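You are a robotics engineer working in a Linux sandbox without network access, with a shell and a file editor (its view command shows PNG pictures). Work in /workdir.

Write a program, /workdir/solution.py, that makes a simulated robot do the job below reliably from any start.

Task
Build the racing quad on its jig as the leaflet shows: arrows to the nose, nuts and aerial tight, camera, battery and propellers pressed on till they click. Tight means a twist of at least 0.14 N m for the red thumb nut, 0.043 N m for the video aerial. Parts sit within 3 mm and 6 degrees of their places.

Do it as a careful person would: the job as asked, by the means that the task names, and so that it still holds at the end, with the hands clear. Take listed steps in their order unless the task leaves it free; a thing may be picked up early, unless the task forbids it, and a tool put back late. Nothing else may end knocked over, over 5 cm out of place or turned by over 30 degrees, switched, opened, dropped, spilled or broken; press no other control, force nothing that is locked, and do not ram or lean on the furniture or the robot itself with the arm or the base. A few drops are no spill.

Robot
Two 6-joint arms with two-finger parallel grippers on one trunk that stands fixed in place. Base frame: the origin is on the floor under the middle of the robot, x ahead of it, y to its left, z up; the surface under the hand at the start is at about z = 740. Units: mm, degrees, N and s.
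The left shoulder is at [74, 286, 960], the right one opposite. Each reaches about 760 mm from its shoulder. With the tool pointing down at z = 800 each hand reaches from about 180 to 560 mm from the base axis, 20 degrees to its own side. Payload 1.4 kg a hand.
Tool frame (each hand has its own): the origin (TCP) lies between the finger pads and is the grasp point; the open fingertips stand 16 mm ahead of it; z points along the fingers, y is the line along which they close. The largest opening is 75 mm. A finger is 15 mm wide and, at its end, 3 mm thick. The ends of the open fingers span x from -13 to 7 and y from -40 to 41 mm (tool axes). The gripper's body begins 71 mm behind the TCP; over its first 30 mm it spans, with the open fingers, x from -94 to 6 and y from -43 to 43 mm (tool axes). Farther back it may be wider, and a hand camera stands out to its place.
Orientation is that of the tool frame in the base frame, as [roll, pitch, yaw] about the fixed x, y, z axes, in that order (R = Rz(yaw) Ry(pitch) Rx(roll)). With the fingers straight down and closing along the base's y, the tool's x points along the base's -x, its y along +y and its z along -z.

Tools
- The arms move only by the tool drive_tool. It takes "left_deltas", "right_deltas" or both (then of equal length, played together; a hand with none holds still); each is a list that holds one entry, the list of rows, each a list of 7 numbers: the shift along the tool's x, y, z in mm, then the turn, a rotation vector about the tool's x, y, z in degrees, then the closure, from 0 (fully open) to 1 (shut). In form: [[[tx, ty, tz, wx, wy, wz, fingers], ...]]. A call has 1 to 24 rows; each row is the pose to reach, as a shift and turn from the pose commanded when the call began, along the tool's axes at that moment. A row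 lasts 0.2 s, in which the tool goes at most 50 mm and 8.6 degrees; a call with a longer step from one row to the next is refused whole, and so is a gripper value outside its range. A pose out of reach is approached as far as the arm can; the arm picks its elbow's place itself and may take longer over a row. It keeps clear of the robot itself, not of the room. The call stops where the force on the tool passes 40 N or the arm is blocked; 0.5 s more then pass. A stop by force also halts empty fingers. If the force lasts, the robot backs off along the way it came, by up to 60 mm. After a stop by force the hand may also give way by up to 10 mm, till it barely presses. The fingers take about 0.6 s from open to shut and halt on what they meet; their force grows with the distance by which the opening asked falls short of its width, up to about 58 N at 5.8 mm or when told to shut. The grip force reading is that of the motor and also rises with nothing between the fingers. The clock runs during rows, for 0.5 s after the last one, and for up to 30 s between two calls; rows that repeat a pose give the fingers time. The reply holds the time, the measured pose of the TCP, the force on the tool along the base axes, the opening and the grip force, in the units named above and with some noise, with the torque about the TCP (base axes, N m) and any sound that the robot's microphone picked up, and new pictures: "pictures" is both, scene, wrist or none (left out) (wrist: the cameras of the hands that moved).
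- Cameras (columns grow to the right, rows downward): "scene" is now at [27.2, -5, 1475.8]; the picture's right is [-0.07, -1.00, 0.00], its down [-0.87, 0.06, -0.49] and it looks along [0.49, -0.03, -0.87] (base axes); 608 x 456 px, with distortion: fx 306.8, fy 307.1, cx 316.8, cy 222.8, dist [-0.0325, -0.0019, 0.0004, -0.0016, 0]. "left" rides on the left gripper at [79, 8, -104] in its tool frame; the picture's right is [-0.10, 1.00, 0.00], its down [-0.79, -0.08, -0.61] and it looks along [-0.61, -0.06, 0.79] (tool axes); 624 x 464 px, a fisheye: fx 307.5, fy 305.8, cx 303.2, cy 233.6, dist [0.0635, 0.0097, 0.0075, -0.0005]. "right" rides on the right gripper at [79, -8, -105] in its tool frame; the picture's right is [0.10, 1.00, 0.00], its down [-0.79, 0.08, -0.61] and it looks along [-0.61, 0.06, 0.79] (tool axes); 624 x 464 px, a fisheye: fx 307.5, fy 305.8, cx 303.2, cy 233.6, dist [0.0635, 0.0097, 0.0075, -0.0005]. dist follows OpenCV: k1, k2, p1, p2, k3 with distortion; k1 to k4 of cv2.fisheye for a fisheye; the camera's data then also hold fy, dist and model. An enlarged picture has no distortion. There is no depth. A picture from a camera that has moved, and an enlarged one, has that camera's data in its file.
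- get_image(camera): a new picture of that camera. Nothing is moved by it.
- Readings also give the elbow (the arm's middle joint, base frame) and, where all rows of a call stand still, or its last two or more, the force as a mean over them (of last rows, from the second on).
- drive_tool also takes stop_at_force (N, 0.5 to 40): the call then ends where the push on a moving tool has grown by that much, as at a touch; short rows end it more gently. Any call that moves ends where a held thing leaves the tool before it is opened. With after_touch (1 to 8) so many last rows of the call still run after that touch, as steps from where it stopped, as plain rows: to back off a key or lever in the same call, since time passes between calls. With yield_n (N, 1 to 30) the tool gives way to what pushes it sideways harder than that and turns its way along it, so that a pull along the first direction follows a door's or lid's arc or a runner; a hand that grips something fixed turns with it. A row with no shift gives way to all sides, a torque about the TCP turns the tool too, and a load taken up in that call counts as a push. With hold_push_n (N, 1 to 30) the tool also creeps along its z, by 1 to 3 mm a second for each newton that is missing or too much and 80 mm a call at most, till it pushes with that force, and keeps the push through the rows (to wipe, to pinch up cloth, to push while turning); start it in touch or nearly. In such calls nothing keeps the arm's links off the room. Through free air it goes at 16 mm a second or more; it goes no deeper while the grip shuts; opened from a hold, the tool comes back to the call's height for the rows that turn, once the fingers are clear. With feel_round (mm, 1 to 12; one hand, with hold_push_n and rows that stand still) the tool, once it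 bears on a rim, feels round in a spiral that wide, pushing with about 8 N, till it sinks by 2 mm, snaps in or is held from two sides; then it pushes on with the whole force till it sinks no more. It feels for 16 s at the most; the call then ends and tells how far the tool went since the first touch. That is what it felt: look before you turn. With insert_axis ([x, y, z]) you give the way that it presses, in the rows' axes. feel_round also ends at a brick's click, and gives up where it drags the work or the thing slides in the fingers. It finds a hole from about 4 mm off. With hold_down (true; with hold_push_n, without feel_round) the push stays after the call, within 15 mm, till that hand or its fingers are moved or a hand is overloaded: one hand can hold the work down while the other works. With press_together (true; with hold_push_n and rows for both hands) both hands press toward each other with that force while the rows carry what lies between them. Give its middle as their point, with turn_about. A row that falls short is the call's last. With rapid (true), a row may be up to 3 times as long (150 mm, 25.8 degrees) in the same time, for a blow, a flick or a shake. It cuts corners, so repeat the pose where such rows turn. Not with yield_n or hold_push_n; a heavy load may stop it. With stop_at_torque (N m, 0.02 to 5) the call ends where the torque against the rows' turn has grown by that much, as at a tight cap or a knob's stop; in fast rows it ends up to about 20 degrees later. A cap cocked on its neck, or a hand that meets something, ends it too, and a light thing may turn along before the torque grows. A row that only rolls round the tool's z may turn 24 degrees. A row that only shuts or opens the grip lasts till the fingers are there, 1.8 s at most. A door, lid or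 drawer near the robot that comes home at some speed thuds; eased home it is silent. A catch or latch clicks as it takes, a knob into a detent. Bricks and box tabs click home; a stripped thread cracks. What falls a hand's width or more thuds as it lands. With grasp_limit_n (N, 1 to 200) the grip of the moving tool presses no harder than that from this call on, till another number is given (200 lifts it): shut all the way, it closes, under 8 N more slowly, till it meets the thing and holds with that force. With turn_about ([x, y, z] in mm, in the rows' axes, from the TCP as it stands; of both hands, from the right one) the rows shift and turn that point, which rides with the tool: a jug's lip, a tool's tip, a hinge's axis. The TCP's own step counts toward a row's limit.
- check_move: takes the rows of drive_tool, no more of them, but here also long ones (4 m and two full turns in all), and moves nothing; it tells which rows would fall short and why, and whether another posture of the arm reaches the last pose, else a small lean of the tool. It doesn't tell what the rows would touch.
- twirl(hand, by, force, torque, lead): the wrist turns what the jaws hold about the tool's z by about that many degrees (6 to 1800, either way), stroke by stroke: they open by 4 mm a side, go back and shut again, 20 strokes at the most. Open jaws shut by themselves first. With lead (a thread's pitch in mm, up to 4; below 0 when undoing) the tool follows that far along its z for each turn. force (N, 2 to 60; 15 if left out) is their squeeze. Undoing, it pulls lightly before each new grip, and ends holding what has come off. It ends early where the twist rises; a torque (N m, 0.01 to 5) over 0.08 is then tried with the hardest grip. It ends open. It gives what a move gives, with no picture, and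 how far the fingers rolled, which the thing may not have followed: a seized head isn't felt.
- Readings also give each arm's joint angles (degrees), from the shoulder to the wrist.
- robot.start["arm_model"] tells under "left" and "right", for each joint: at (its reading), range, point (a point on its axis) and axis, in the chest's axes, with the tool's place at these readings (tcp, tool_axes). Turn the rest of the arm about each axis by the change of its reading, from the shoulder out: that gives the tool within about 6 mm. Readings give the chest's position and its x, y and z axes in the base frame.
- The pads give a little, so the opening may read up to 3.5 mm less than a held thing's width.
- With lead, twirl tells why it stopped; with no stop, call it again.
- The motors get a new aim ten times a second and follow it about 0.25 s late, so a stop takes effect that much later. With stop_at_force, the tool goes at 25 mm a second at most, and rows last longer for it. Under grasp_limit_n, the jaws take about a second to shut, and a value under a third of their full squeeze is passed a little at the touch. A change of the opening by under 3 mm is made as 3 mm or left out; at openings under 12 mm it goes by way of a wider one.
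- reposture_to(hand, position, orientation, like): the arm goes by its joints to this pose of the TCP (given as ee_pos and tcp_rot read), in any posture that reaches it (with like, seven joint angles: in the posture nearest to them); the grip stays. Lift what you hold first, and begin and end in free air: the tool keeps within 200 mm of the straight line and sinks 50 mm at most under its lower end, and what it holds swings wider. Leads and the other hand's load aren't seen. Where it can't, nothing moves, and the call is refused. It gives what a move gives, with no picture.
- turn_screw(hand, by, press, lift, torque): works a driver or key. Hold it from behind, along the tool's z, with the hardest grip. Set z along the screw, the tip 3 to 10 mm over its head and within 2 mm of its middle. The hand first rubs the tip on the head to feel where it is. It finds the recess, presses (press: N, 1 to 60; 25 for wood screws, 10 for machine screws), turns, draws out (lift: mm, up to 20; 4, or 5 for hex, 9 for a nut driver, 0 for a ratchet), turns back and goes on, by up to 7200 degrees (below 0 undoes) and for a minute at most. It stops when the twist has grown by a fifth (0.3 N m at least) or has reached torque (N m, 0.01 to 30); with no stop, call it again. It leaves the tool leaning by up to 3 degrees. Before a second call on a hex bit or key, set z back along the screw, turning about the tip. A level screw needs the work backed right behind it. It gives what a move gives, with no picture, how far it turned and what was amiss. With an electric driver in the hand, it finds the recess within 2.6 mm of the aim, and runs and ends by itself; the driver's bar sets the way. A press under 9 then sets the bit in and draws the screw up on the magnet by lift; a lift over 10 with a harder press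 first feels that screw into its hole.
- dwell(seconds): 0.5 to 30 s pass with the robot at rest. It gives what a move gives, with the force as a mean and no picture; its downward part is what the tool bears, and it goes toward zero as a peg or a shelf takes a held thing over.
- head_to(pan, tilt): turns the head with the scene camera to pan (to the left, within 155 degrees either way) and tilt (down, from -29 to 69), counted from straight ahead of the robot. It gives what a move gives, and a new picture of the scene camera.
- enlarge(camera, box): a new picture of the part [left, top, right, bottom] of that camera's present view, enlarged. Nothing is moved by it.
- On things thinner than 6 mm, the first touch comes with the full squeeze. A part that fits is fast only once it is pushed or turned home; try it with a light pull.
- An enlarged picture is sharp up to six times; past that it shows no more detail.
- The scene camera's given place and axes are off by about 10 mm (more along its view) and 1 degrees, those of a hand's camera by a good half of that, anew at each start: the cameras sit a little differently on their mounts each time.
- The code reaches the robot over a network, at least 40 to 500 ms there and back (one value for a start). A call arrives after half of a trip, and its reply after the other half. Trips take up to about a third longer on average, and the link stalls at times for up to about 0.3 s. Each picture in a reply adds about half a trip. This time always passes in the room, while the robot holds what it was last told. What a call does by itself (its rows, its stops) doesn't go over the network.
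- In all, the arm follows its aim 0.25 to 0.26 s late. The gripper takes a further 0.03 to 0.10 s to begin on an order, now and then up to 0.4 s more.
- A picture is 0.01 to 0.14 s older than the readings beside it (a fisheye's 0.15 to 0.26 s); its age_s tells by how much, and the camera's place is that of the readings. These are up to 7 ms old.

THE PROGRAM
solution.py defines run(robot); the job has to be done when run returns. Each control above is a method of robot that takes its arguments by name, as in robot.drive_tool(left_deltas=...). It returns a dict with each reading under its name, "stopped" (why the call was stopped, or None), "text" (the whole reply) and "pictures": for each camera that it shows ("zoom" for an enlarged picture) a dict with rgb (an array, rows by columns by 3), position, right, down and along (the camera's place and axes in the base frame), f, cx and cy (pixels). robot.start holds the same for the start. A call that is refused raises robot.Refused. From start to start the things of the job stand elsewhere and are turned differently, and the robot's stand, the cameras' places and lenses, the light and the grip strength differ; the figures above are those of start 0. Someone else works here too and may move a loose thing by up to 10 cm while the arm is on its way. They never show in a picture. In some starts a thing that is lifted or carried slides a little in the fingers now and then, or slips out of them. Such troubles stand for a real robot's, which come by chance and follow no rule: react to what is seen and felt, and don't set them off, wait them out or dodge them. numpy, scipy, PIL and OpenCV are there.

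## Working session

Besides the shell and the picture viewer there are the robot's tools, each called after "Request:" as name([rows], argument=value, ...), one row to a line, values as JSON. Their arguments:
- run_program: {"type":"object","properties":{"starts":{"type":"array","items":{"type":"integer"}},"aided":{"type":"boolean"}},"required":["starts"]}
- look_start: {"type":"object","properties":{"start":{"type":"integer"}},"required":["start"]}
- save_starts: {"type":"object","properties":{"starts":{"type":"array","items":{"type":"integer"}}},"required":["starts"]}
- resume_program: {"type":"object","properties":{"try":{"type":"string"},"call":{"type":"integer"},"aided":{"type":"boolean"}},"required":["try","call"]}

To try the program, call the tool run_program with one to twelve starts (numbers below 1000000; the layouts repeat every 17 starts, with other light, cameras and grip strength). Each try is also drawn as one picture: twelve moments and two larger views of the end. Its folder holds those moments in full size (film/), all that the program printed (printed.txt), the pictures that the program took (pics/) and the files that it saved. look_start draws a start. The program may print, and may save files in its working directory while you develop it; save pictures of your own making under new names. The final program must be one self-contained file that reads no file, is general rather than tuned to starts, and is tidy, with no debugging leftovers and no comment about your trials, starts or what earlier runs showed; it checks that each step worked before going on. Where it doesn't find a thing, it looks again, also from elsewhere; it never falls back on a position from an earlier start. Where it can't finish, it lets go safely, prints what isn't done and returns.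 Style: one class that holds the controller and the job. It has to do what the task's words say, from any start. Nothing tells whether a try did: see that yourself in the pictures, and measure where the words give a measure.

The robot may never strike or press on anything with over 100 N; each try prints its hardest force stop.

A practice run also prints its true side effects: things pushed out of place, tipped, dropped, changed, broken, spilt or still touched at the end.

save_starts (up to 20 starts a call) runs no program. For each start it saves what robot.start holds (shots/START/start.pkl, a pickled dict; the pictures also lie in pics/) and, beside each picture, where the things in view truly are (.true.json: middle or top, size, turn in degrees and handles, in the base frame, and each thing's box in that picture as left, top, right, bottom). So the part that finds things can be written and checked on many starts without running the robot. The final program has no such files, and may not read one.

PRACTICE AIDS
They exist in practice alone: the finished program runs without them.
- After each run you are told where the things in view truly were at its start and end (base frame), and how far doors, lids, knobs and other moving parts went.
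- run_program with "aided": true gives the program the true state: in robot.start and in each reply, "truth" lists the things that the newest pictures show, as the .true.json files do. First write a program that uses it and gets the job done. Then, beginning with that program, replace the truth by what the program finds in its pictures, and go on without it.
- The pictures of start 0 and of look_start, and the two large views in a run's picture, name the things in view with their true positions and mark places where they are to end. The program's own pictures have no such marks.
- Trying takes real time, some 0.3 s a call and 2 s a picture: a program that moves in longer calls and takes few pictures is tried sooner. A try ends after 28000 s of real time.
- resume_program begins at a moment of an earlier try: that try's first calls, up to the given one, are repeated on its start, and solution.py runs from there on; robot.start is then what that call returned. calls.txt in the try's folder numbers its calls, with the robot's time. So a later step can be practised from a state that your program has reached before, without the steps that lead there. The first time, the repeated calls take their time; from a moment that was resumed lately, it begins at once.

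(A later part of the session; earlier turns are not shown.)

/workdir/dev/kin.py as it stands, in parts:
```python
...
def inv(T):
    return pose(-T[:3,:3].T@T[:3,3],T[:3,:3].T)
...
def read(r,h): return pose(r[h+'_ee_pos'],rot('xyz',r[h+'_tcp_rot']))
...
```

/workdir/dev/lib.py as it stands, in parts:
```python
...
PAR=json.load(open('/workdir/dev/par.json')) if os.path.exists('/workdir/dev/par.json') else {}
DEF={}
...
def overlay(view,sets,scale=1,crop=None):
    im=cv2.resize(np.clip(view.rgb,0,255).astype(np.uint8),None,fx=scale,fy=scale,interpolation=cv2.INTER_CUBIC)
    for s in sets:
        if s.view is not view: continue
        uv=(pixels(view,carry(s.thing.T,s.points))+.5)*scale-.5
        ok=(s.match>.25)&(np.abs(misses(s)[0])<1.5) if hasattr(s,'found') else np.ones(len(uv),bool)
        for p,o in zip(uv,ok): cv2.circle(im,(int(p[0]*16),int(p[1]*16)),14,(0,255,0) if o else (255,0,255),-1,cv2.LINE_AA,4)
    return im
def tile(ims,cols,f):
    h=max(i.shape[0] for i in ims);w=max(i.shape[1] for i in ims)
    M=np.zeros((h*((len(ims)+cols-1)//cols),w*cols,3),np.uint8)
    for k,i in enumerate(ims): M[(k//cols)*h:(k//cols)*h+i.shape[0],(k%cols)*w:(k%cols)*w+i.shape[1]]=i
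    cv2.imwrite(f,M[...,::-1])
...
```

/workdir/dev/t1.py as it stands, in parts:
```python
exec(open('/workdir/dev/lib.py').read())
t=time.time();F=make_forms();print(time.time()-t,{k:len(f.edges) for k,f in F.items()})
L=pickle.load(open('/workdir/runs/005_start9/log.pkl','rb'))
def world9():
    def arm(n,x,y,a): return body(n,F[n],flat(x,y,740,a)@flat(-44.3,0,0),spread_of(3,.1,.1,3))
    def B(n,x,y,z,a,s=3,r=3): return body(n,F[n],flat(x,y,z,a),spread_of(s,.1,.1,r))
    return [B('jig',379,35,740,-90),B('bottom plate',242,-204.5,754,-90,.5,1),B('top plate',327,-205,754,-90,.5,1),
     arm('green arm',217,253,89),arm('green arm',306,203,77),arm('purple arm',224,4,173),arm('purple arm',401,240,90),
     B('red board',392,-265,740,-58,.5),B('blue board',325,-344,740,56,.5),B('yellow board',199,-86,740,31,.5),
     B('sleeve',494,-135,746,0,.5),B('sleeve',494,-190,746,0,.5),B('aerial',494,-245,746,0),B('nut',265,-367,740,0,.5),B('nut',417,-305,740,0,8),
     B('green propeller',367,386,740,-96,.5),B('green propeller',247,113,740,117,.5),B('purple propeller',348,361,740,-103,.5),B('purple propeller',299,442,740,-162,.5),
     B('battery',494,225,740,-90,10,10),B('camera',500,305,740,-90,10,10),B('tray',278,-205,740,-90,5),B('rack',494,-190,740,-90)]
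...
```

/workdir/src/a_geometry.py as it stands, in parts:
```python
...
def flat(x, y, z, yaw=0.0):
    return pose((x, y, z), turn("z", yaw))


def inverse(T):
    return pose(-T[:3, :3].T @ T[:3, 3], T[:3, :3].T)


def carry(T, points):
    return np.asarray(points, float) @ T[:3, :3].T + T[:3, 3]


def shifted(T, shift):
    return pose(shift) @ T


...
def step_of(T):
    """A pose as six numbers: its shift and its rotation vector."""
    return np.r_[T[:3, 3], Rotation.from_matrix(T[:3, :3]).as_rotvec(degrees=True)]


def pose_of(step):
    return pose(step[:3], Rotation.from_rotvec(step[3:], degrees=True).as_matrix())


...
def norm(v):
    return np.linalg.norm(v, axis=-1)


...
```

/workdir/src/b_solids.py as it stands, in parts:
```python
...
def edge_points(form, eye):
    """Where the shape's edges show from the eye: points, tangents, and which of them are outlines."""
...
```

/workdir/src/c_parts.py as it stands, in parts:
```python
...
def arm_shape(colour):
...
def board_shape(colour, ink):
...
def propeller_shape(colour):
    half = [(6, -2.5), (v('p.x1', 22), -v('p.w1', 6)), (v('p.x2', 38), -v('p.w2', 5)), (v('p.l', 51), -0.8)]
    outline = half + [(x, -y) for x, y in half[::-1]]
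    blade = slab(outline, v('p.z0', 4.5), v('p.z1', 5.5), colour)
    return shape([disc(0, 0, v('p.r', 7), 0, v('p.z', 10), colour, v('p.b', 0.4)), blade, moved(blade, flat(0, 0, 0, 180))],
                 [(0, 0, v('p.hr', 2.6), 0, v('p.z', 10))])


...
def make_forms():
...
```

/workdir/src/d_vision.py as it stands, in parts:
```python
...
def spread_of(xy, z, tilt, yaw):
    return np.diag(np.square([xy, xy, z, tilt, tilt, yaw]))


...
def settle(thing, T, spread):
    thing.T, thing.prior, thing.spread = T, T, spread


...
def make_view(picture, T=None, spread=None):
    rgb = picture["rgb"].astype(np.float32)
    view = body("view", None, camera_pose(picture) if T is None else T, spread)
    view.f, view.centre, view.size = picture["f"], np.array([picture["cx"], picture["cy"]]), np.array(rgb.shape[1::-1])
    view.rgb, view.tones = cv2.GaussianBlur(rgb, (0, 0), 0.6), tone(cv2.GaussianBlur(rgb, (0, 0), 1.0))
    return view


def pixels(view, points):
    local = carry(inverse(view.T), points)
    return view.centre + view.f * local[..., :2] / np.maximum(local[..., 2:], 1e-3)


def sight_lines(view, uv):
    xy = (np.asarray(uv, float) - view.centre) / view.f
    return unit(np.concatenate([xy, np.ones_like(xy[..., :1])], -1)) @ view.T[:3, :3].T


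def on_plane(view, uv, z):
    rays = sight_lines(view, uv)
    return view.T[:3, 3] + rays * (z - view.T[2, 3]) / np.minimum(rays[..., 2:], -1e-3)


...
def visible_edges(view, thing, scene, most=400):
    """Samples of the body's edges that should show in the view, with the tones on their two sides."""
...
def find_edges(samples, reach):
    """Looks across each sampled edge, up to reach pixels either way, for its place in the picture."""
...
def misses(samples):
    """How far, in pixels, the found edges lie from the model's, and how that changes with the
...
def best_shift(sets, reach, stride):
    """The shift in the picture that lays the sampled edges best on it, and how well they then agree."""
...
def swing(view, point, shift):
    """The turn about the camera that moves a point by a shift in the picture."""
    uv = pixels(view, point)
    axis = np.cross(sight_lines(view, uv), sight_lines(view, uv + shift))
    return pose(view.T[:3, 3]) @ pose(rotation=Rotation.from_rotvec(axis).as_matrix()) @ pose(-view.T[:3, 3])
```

View /workdir/v/a.png

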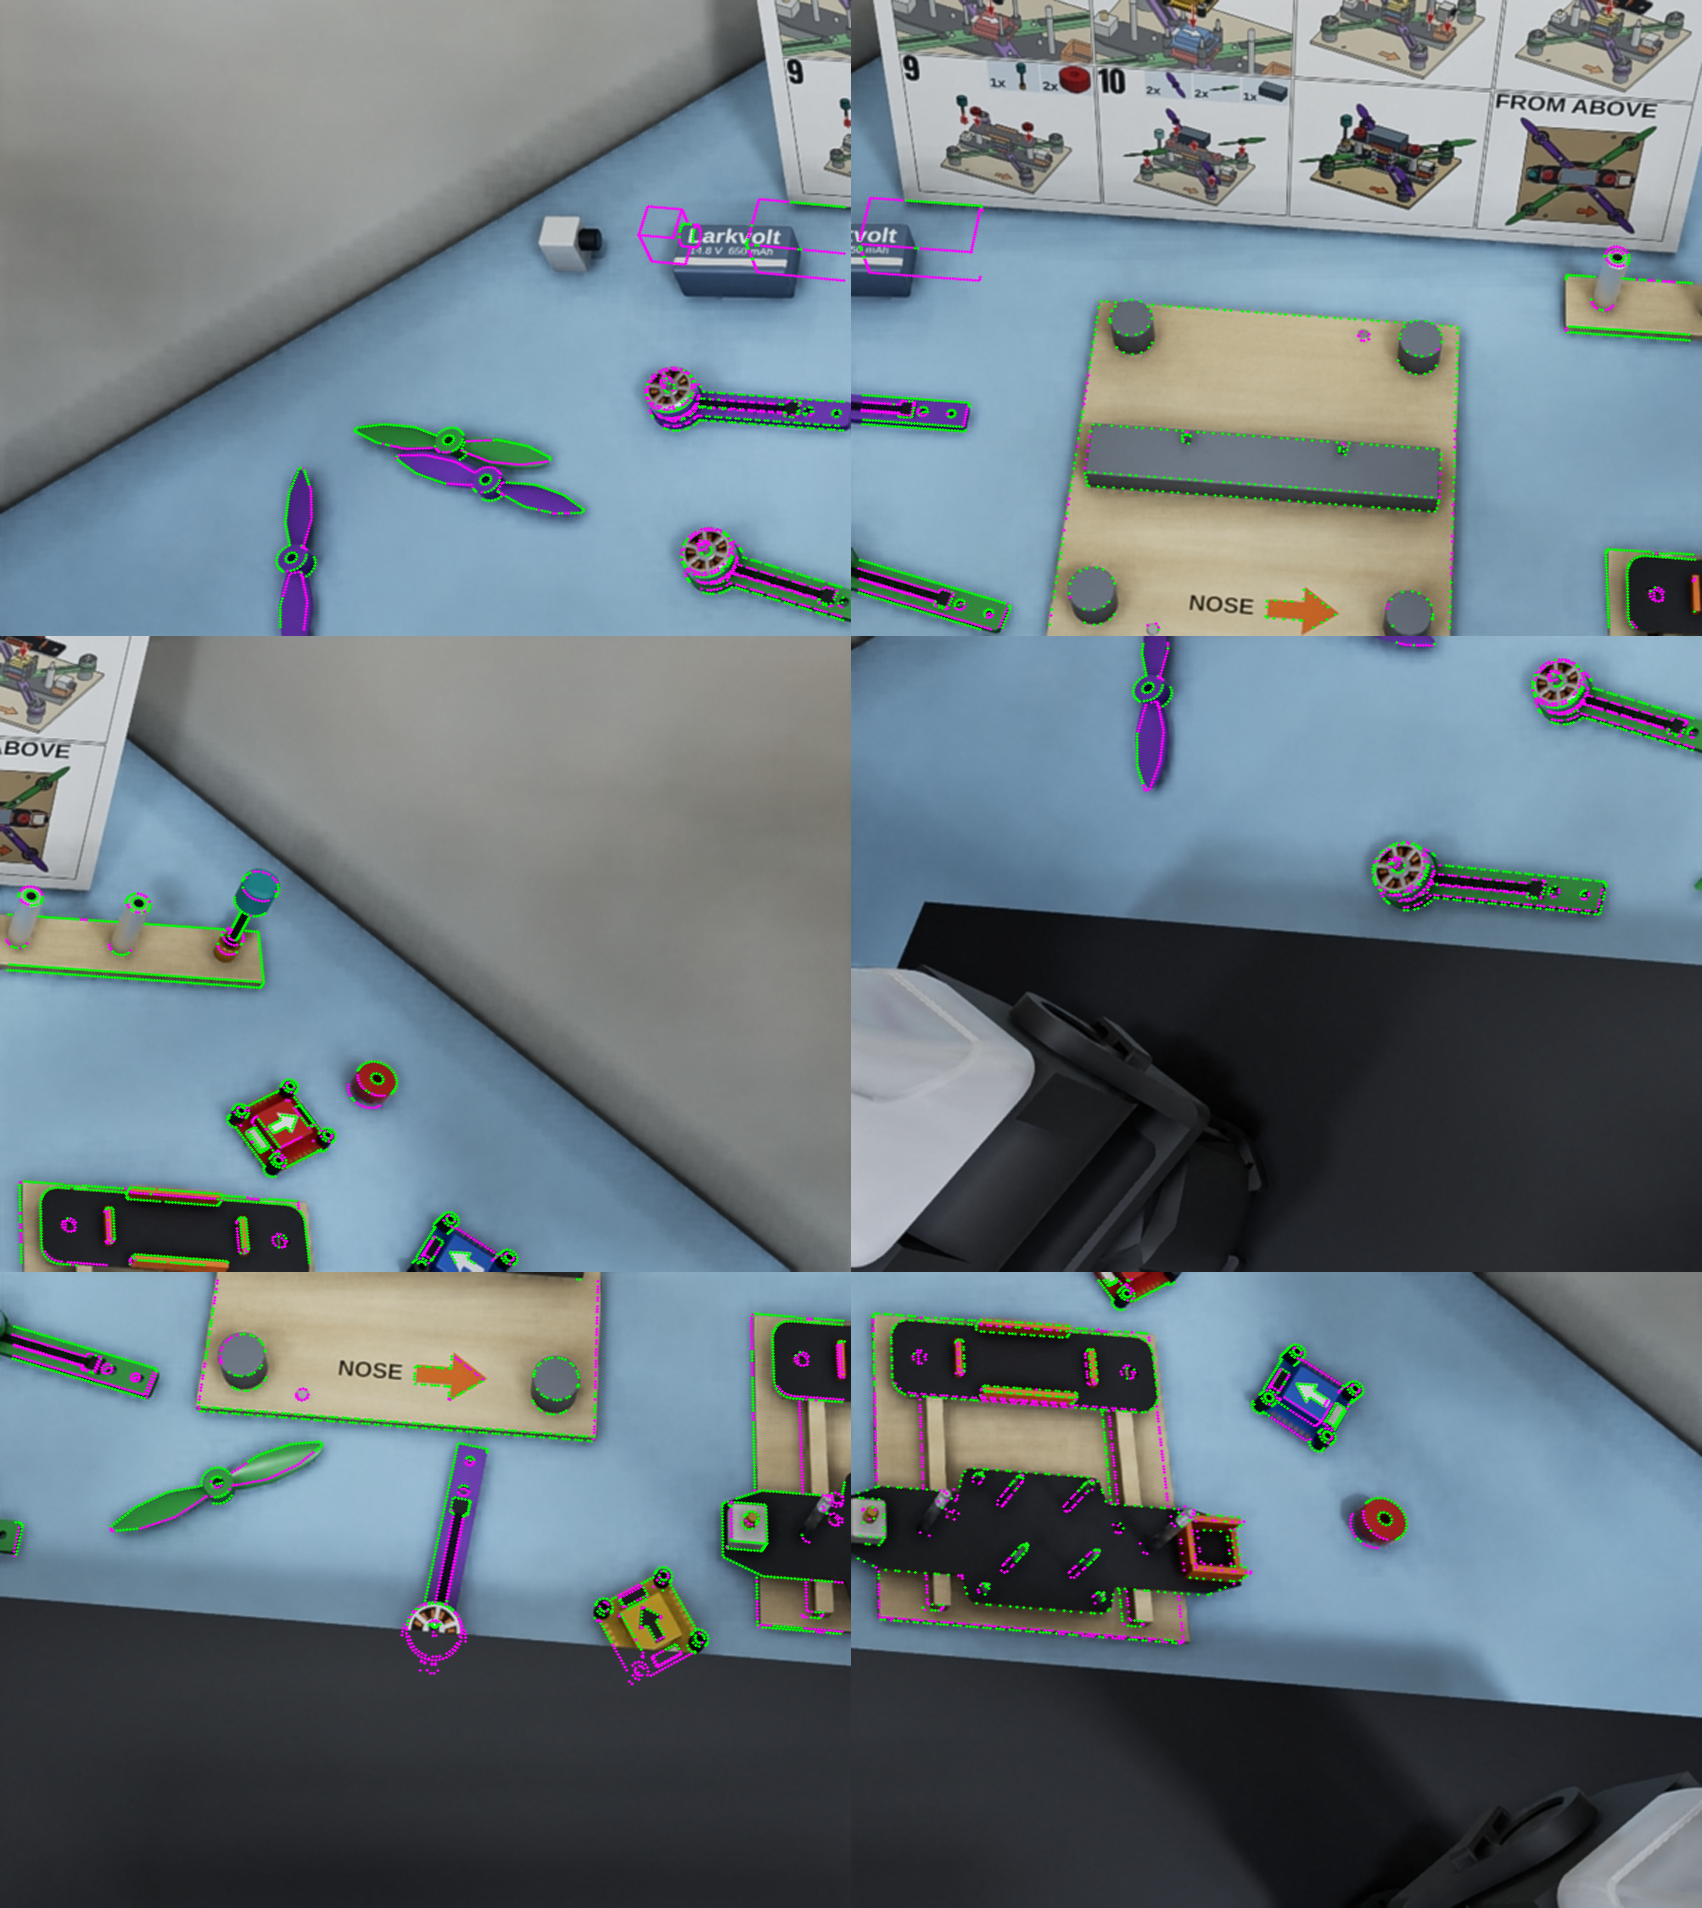

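```bash
cd /workdir; cat > dev/ba.py <<'EOF'
# bundle adjustment of model parameters. groups = list of (views, world); views with .link share a pose with another
exec(open('/workdir/dev/lib.py').read())
MAKERS={'j':['jig'],'b':['bottom plate'],'t':['top plate'],'a':['green arm','purple arm'],'d':['red board','blue board','yellow board'],'s':['sleeve'],'n':['nut'],'e':['aerial'],'c':['camera'],'y':['battery'],'p':['green propeller','purple propeller'],'r':['tray'],'k':['rack'],'f':['finger']}
def maker(pre):
    return {'j':jig_shape,'b':bottom_plate_shape,'t':top_plate_shape,'a':lambda:arm_shape(GREEN),'d':lambda:board_shape(RED,WHITE),'s':sleeve_shape,'n':nut_shape,'e':aerial_shape,'c':camera_shape,'y':battery_shape,'p':lambda:propeller_shape(GREEN),'r':tray_shape,'k':rack_shape,'f':lambda:finger_shape()}[pre]()
def ba(groups,names,reaches,sig=1.0,most=700,fixed={}):
    PAR.update(fixed)
    for reach in reaches:
        F=make_forms()
        for V,W in groups:
            for b in W:
                if b.name in F: b.form=F[b.name]
        names=[n for n in names if n not in fixed]
        alt={}
        for n in names:
            base=maker(n[0]);old=PAR.get(n,DEF[n])
            for eps in (1e-3,-1e-3):
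                PAR[n]=old+eps;f=maker(n[0]);PAR[n]=old
                if len(f.edges)==len(base.edges): alt[n]=(f,eps);break
        free=[b for V,W in groups for b in (*V,*W) if b.spread is not None and not hasattr(b,'link')]
        slot={id(b):np.arange(6*k,6*k+6) for k,b in enumerate(free)}
        N0=6*len(free);N=N0+len(names)
        sets=[]
        for V,W in groups:
            for view in V:
                for b in W:
                    if getattr(b,'only',view) is not view: continue
                    s=visible_edges(view,b,[o for o in W if getattr(o,'only',view) is view],most)
                    if len(s.points)>3:
                        find_edges(s,max(3,int(reach*view.f/norm(b.T[:3,3]-view.T[:3,3]))));s.d={}
                        eye=carry(inverse(b.T),view.T[:3,3])
                        for k,n in enumerate(names):
                            if b.name in MAKERS[n[0]] and n in alt:
                                d=(edge_points(alt[n][0],eye).points[s.index]-s.points)/alt[n][1];d[norm(d)>10]=0
                                if np.abs(d).max()>1e-3: s.d[k]=d
                        s.reach=max(3,reach*view.f/norm(b.T[:3,3]-view.T[:3,3]));sets.append(s)
        for soft in (.8,.5,.3,.3):
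            H=np.zeros((N,N));g=np.zeros(N)
            for b in free:
                info=np.linalg.inv(b.spread);i=slot[id(b)];H[np.ix_(i,i)]=info;g[i]=-info@step_of(inverse(b.prior)@b.T)
            for k,n in enumerate(names): H[N0+k,N0+k]=1/sig**2;g[N0+k]=-(PAR.get(n,DEF[n])-DEF[n])/sig**2
            for s in sets:
                m,Jb,Jc=misses(s);so=soft*s.reach;w=s.weight/(1+(m/so)**2)**2/(.5+so)**2
                vv=getattr(s.view,'link',s.view)
                mv=[(slot[id(b)],J) for b,J in ((s.thing,Jb),(vv,Jc)) if id(b) in slot]
                mv+=[([N0+k],dot(Jb[:,:3],d)[:,None]) for k,d in s.d.items()]
                if not mv: continue
                i=np.concatenate([a for a,_ in mv]);J=np.hstack([a for _,a in mv])
                H[np.ix_(i,i)]+=J.T@(J*w[:,None]);g[i]+=J.T@(m*w)
            x=np.linalg.solve(H,g)
            for b in free: b.T=b.T@pose_of(x[slot[id(b)]])
            for V,W in groups:
                for view in V:
                    if hasattr(view,'link'): view.T=view.link.T
            for k,n in enumerate(names): PAR[n]=PAR.get(n,DEF[n])+x[N0+k]
            for s in sets:
                for k,d in s.d.items(): s.points=s.points+d*x[N0+k]
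        m=np.concatenate([misses(s)[0][s.match>.25] for s in sets]);print('reach',reach,'n',len(m),'med',np.median(abs(m)).round(3),'in',(abs(m)<1.5).mean().round(3))
    sd=np.sqrt(np.diag(np.linalg.inv(H))[N0:])
    return sets,dict(zip(names,sd))
def report(sd):
    last=None
    for n,s in sd.items():
        print(('\n' if n[0]!=last else '')+f'{n}={PAR[n]:.2f}'+('?' if s>.25 else ''),end=' ');last=n[0]
    print()
def lock(V,W,reach=90,fr=24):
    sets=[s for s in (visible_edges(V,b,W) for b in W) if len(s.points)>3]
    if not sets: return 0
    best=None;T0=V.T
    for roll in (0,-2,2,-4,4):
        V.T=T0@flat(0,0,0,roll);sh,a=best_shift(sets,reach,4)
        if best is None or a>best[0]: best=a,inverse(swing(V,V.T[:3,3]+200*sight_lines(V,V.size/2),sh))@V.T
    V.T=best[1];keep=[b.spread for b in W]
    for b in W: b.spread=None
    fit([V],W,W,fr)
    for b,k in zip(W,keep): b.spread=k
    n=sum(b.seen for b in W);return n/max(1,sum(b.seen/max(b.score,.01) for b in W)),n
EOF
cat > dev/t2.py <<'EOF'
exec(open('/workdir/dev/ba.py').read())
exec(open('/workdir/dev/t1.py').read().split('\n',1)[1].split("if __name__")[0])
W=world9()
for b in W:
    if b.name=='battery': settle(b,flat(479,275,740,-90),spread_of(8,.1,.1,8))
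    if b.name=='camera': settle(b,flat(481,365,740,-90),spread_of(8,.1,.1,8))
V=[make_view(L[i][2]['pictures']['zoom'],spread=spread_of(10,10,1,1)) for i in range(4,10)]
lock(V[1],W,30,8)
for x in V:
    x.T=V[1].T
    if x is not V[1]: x.link=V[1]
ba([(V,W)],[],[6,4,3])
for b in W:
    if b.name in('battery','camera'):
        sh,a=best_shift([visible_edges(V[0],b,W)],30,1);b.T=shifted(b.T,on_plane(V[0],pixels(V[0],b.T[:3,3])+sh,740)-b.T[:3,3]);b.prior=b.T;print(b.name,b.T[:3,3],a)
names=[n for n in DEF if not n.endswith('b') and n not in ('j.b2','b.pt','b.sr3','b.mr2','a.st')]
sets,sd=ba([(V,W)],names,[3,2,1.5],sig=1)
for i,(n,k,r) in enumerate(L):
    if n=='enlarge' and i>10:
        p=r['pictures']['zoom']
        if p['rgb'].mean()<45: continue
        x=make_view(p,spread=spread_of(10,10,3,3));x.i=i;x.hand=k['camera'];x.q=np.delete(L[i-1][2][x.hand+'_joint angles'],2)
        sc=lock(x,W,160,40)
        E=x.T@inverse(x.prior)
        print(i,x.hand,np.round(sc,2),x.T[:3,3]-x.prior[:3,3],step_of(inverse(x.prior)@x.T)[3:],x.q)
        V.append(x)
pickle.dump((V,W,PAR),open('/workdir/dev/ba9.pkl','wb'))
tile([cv2.resize(overlay(x,[s for s in (visible_edges(x,b,W) for b in W) if len(s.points)]),None,fx=.55,fy=.55,interpolation=cv2.INTER_AREA) for x in V[6:]],5,'/workdir/v/a.png')
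EOF
time python3 dev/t2.py
```

```text
0.12011384963989258 {'jig': 2231, 'bottom plate': 2352, 'top plate': 936, 'green arm': 1101, 'purple arm': 1101, 'red board': 739, 'blue board': 739, 'yellow board': 739, 'sleeve': 130, 'nut': 120, 'aerial': 252, 'camera': 230, 'battery': 312, 'green propeller': 374, 'purple propeller': 374, 'tray': 1616, 'rack': 484}
reach 6 n 7808 med 0.638 in 0.743
reach 4 n 7707 med 0.611 in 0.774
reach 3 n 7376 med 0.526 in 0.817
battery [481.09 259.54 740.  ] 0.5867331
camera [486.53 355.01 740.  ] 0.44916323
reach 3 n 7564 med 0.228 in 0.914
reach 2 n 7876 med 0.178 in 0.917
reach 1.5 n 7853 med 0.166 in 0.927
13 right [   0.59 1671.  ] [-4.18 -4.36 10.28] [-0.86  0.63  0.78] [ 28.3  27.9 104.   58.   83.8  25.8]
17 right [   0.55 2034.  ] [ -2.21 -11.12   5.09] [-0.76 -0.11 -0.59] [ 31.6 -13.1 149.1  24.8  72.5 -36.6]
29 right [  0.49 170.  ] [ -3.18 -14.88   5.11] [-1.41  0.2   0.24] [ 49.7   4.9 140.8   9.6  82.9  -9.8]
33 right [  0.59 962.  ] [-5.54 -4.25 10.25] [-0.65  0.74  0.56] [24.6 39.1 87.4 59.3 85.9 22.4]
37 right [  0.7 668. ] [ -3.7  -11.7    7.31] [-0.51 -0.31 -0.12] [ 25.5   5.9 135.5  18.5  73.6 -32.8]
41 right [  0.48 204.  ] [-6.2  -3.82  8.33] [-0.46  0.21  0.45] [15.2 46.  81.7 53.5 88.  13.2]
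45 right [  0.55 347.  ] [-11.28  -4.4    5.74] [-0.04  0.29  0.45] [ 23.1   8.6 143.7  -4.2 100.1  19.1]
49 right [ 0.46 25.  ] [-1.93 -0.8   3.59] [ 0.1  -0.82 -0.34] [  1.7  34.  111.8  46.   88.6  -0.4]
57 right [  0.73 293.  ] [-9.85 -5.41  7.03] [-0.09  0.35  0.63] [22.5 28.3 97.4 32.  97.  19.9]
61 right [  0.53 981.  ] [-4.63 -7.99  6.78] [-0.28  0.02  0.32] [46.3 62.4 34.5 74.4 90.4  6.2]
67 left [   0.54 1115.  ] [ 2.81 12.45  0.44] [ 1.25 -0.21 -0.82] [38.2 53.8 52.1 75.5 90.5  8.4]
71 left [   0.47 1809.  ] [ 5.79  8.58 -2.42] [ 0.2  -0.58 -0.88] [ 32.7  17.2 115.3  27.9  76.3 -34.6]
75 left [  0.62 149.  ] [2.31 8.51 0.93] [ 1.69 -0.79 -0.69] [ 36.3  17.7 127.4   5.9  93.6   5.1]
79 left [ 0.29 77.  ] [-0.42  4.57  3.78] [ 0.56  0.32 -0.21] [  9.6  21.5 127.   41.8  89.1   9.9]
87 left [  0.64 619.  ] [ 5.94  9.11 -2.85] [-0.69 -0.82 -1.08] [ 12.8  -4.4 145.6  21.6  72.9 -44.3]
91 left [  0.55 189.  ] [ 4.43 11.18  1.12] [ 0.91 -0.27 -0.91] [40.2 37.7 97.5 55.4 88.5 10.3]
95 left [  0.26 176.  ] [-0.29  8.54 -2.77] [ 0.34 -1.12 -1.82] [-22.5  -1.9 150.6  -1.6  78.2 -19.4]
99 left [ 0.76 84.  ] [4.84 5.35 2.12] [ 3.44  0.29 -0.05] [11.3 36.7 80.2 48.7 93.7 10.6]
103 left [ 0.51 80.  ] [-6.34  4.53  1.03] [ 0.34 -0.34 -0.4 ] [ 1.1 35.1 81.3 50.4 89.5 -0.7]
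107 left [  0.65 294.  ] [ 2.98  9.75 -0.98] [ 0.32 -1.16 -1.39] [ -2.8  11.3 126.1  12.6  73.1 -28.3]
real	0m33.325s
user	0m29.752s
sys	0m1.727s
```

View /workdir/v/a.png

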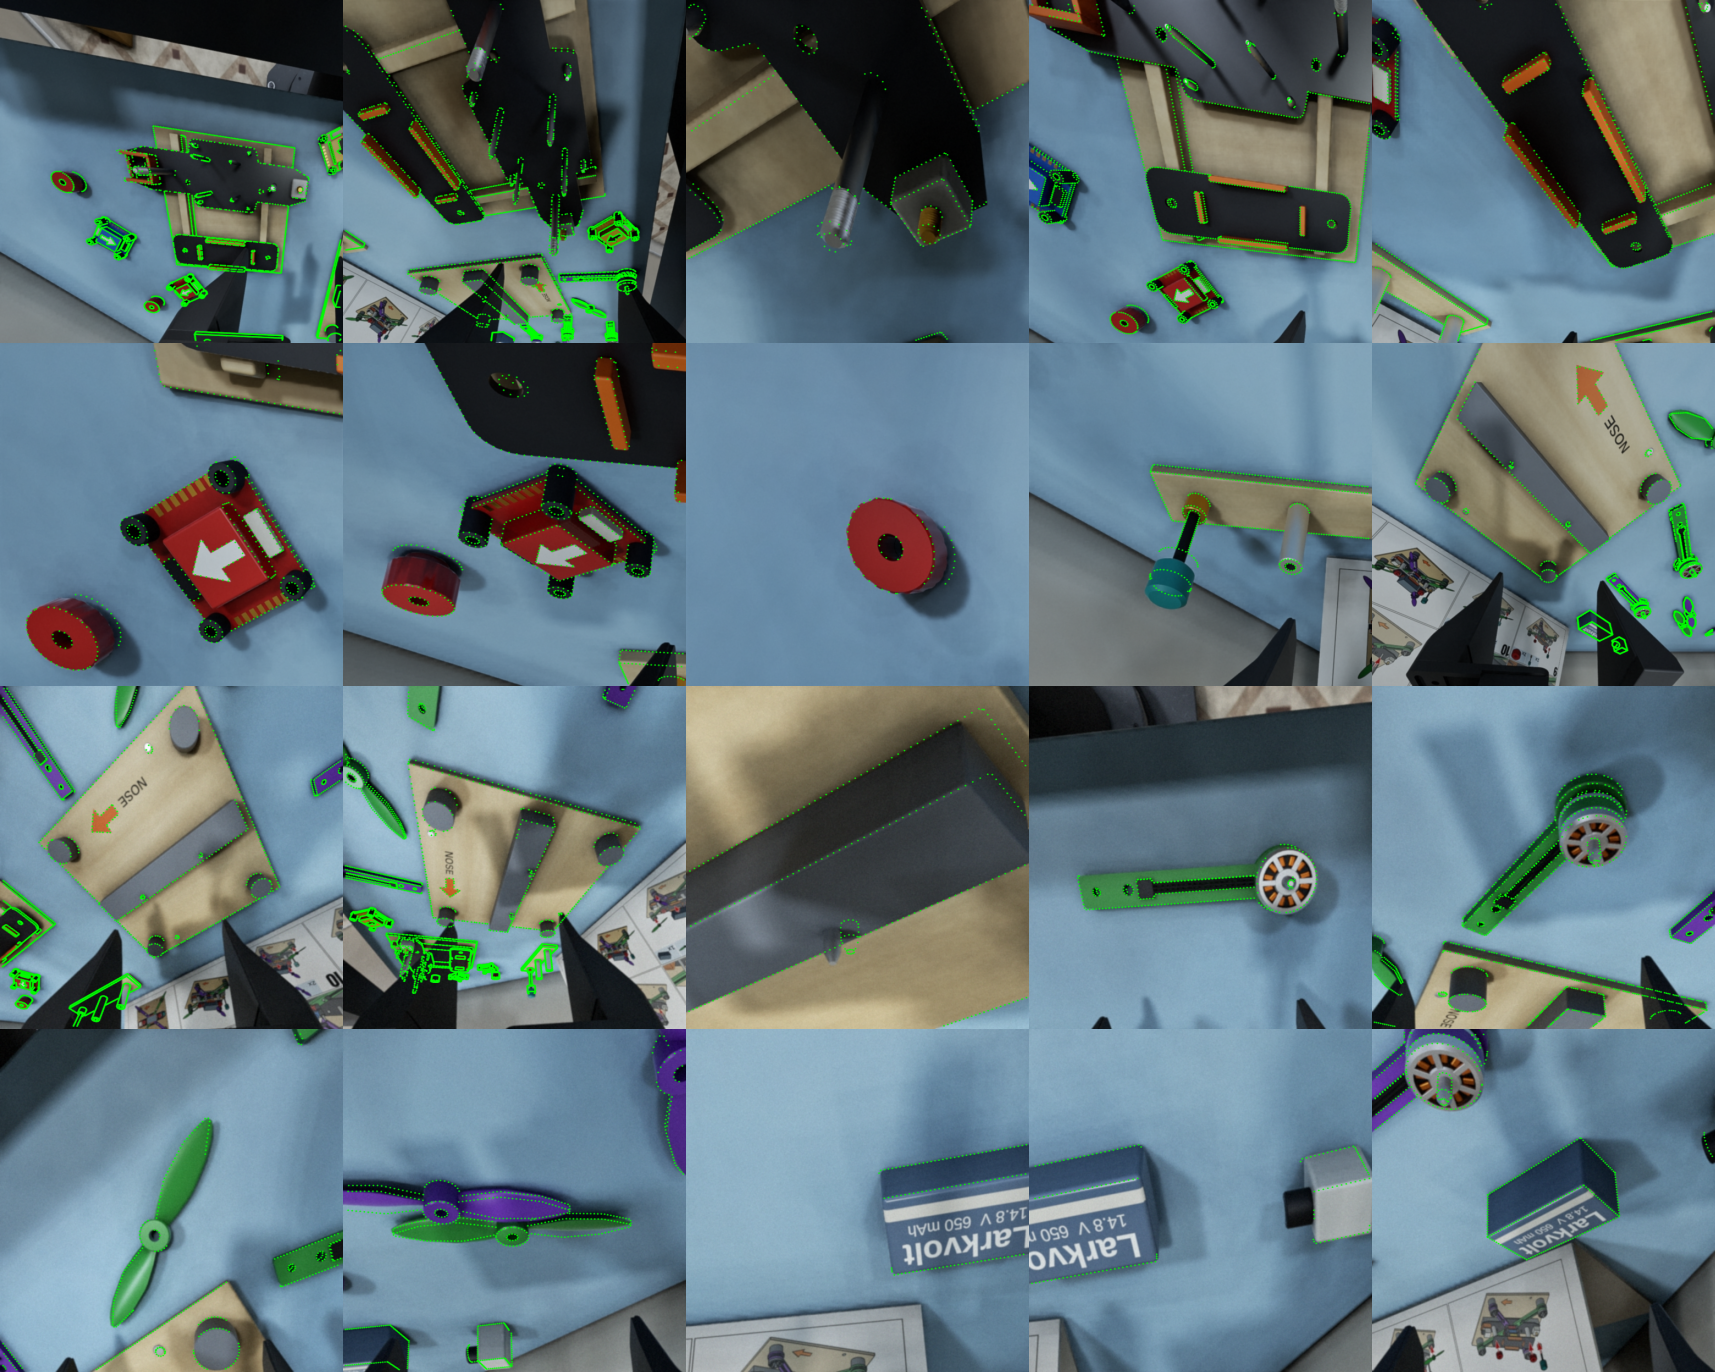

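```bash
cd /workdir; ls; wc -l src/*.py dev/*.py; ls runs
```

```text
dev
mont.py
pics
runs
shots
solution.py
src
start0
v
   84 src/a_geometry.py
  164 src/b_solids.py
  130 src/c_parts.py
  213 src/d_vision.py
   77 dev/ba.py
   37 dev/e1.py
   41 dev/e2.py
   82 dev/kin.py
   27 dev/lib.py
   16 dev/ortho.py
   23 dev/t1.py
   28 dev/t2.py
  922 total
002_start1
003_start0
004_start0
004_start1
004_start10
004_start11
004_start2
004_start3
004_start4
004_start5
004_start6
004_start7
004_start8
004_start9
005_start9
006_start10
```

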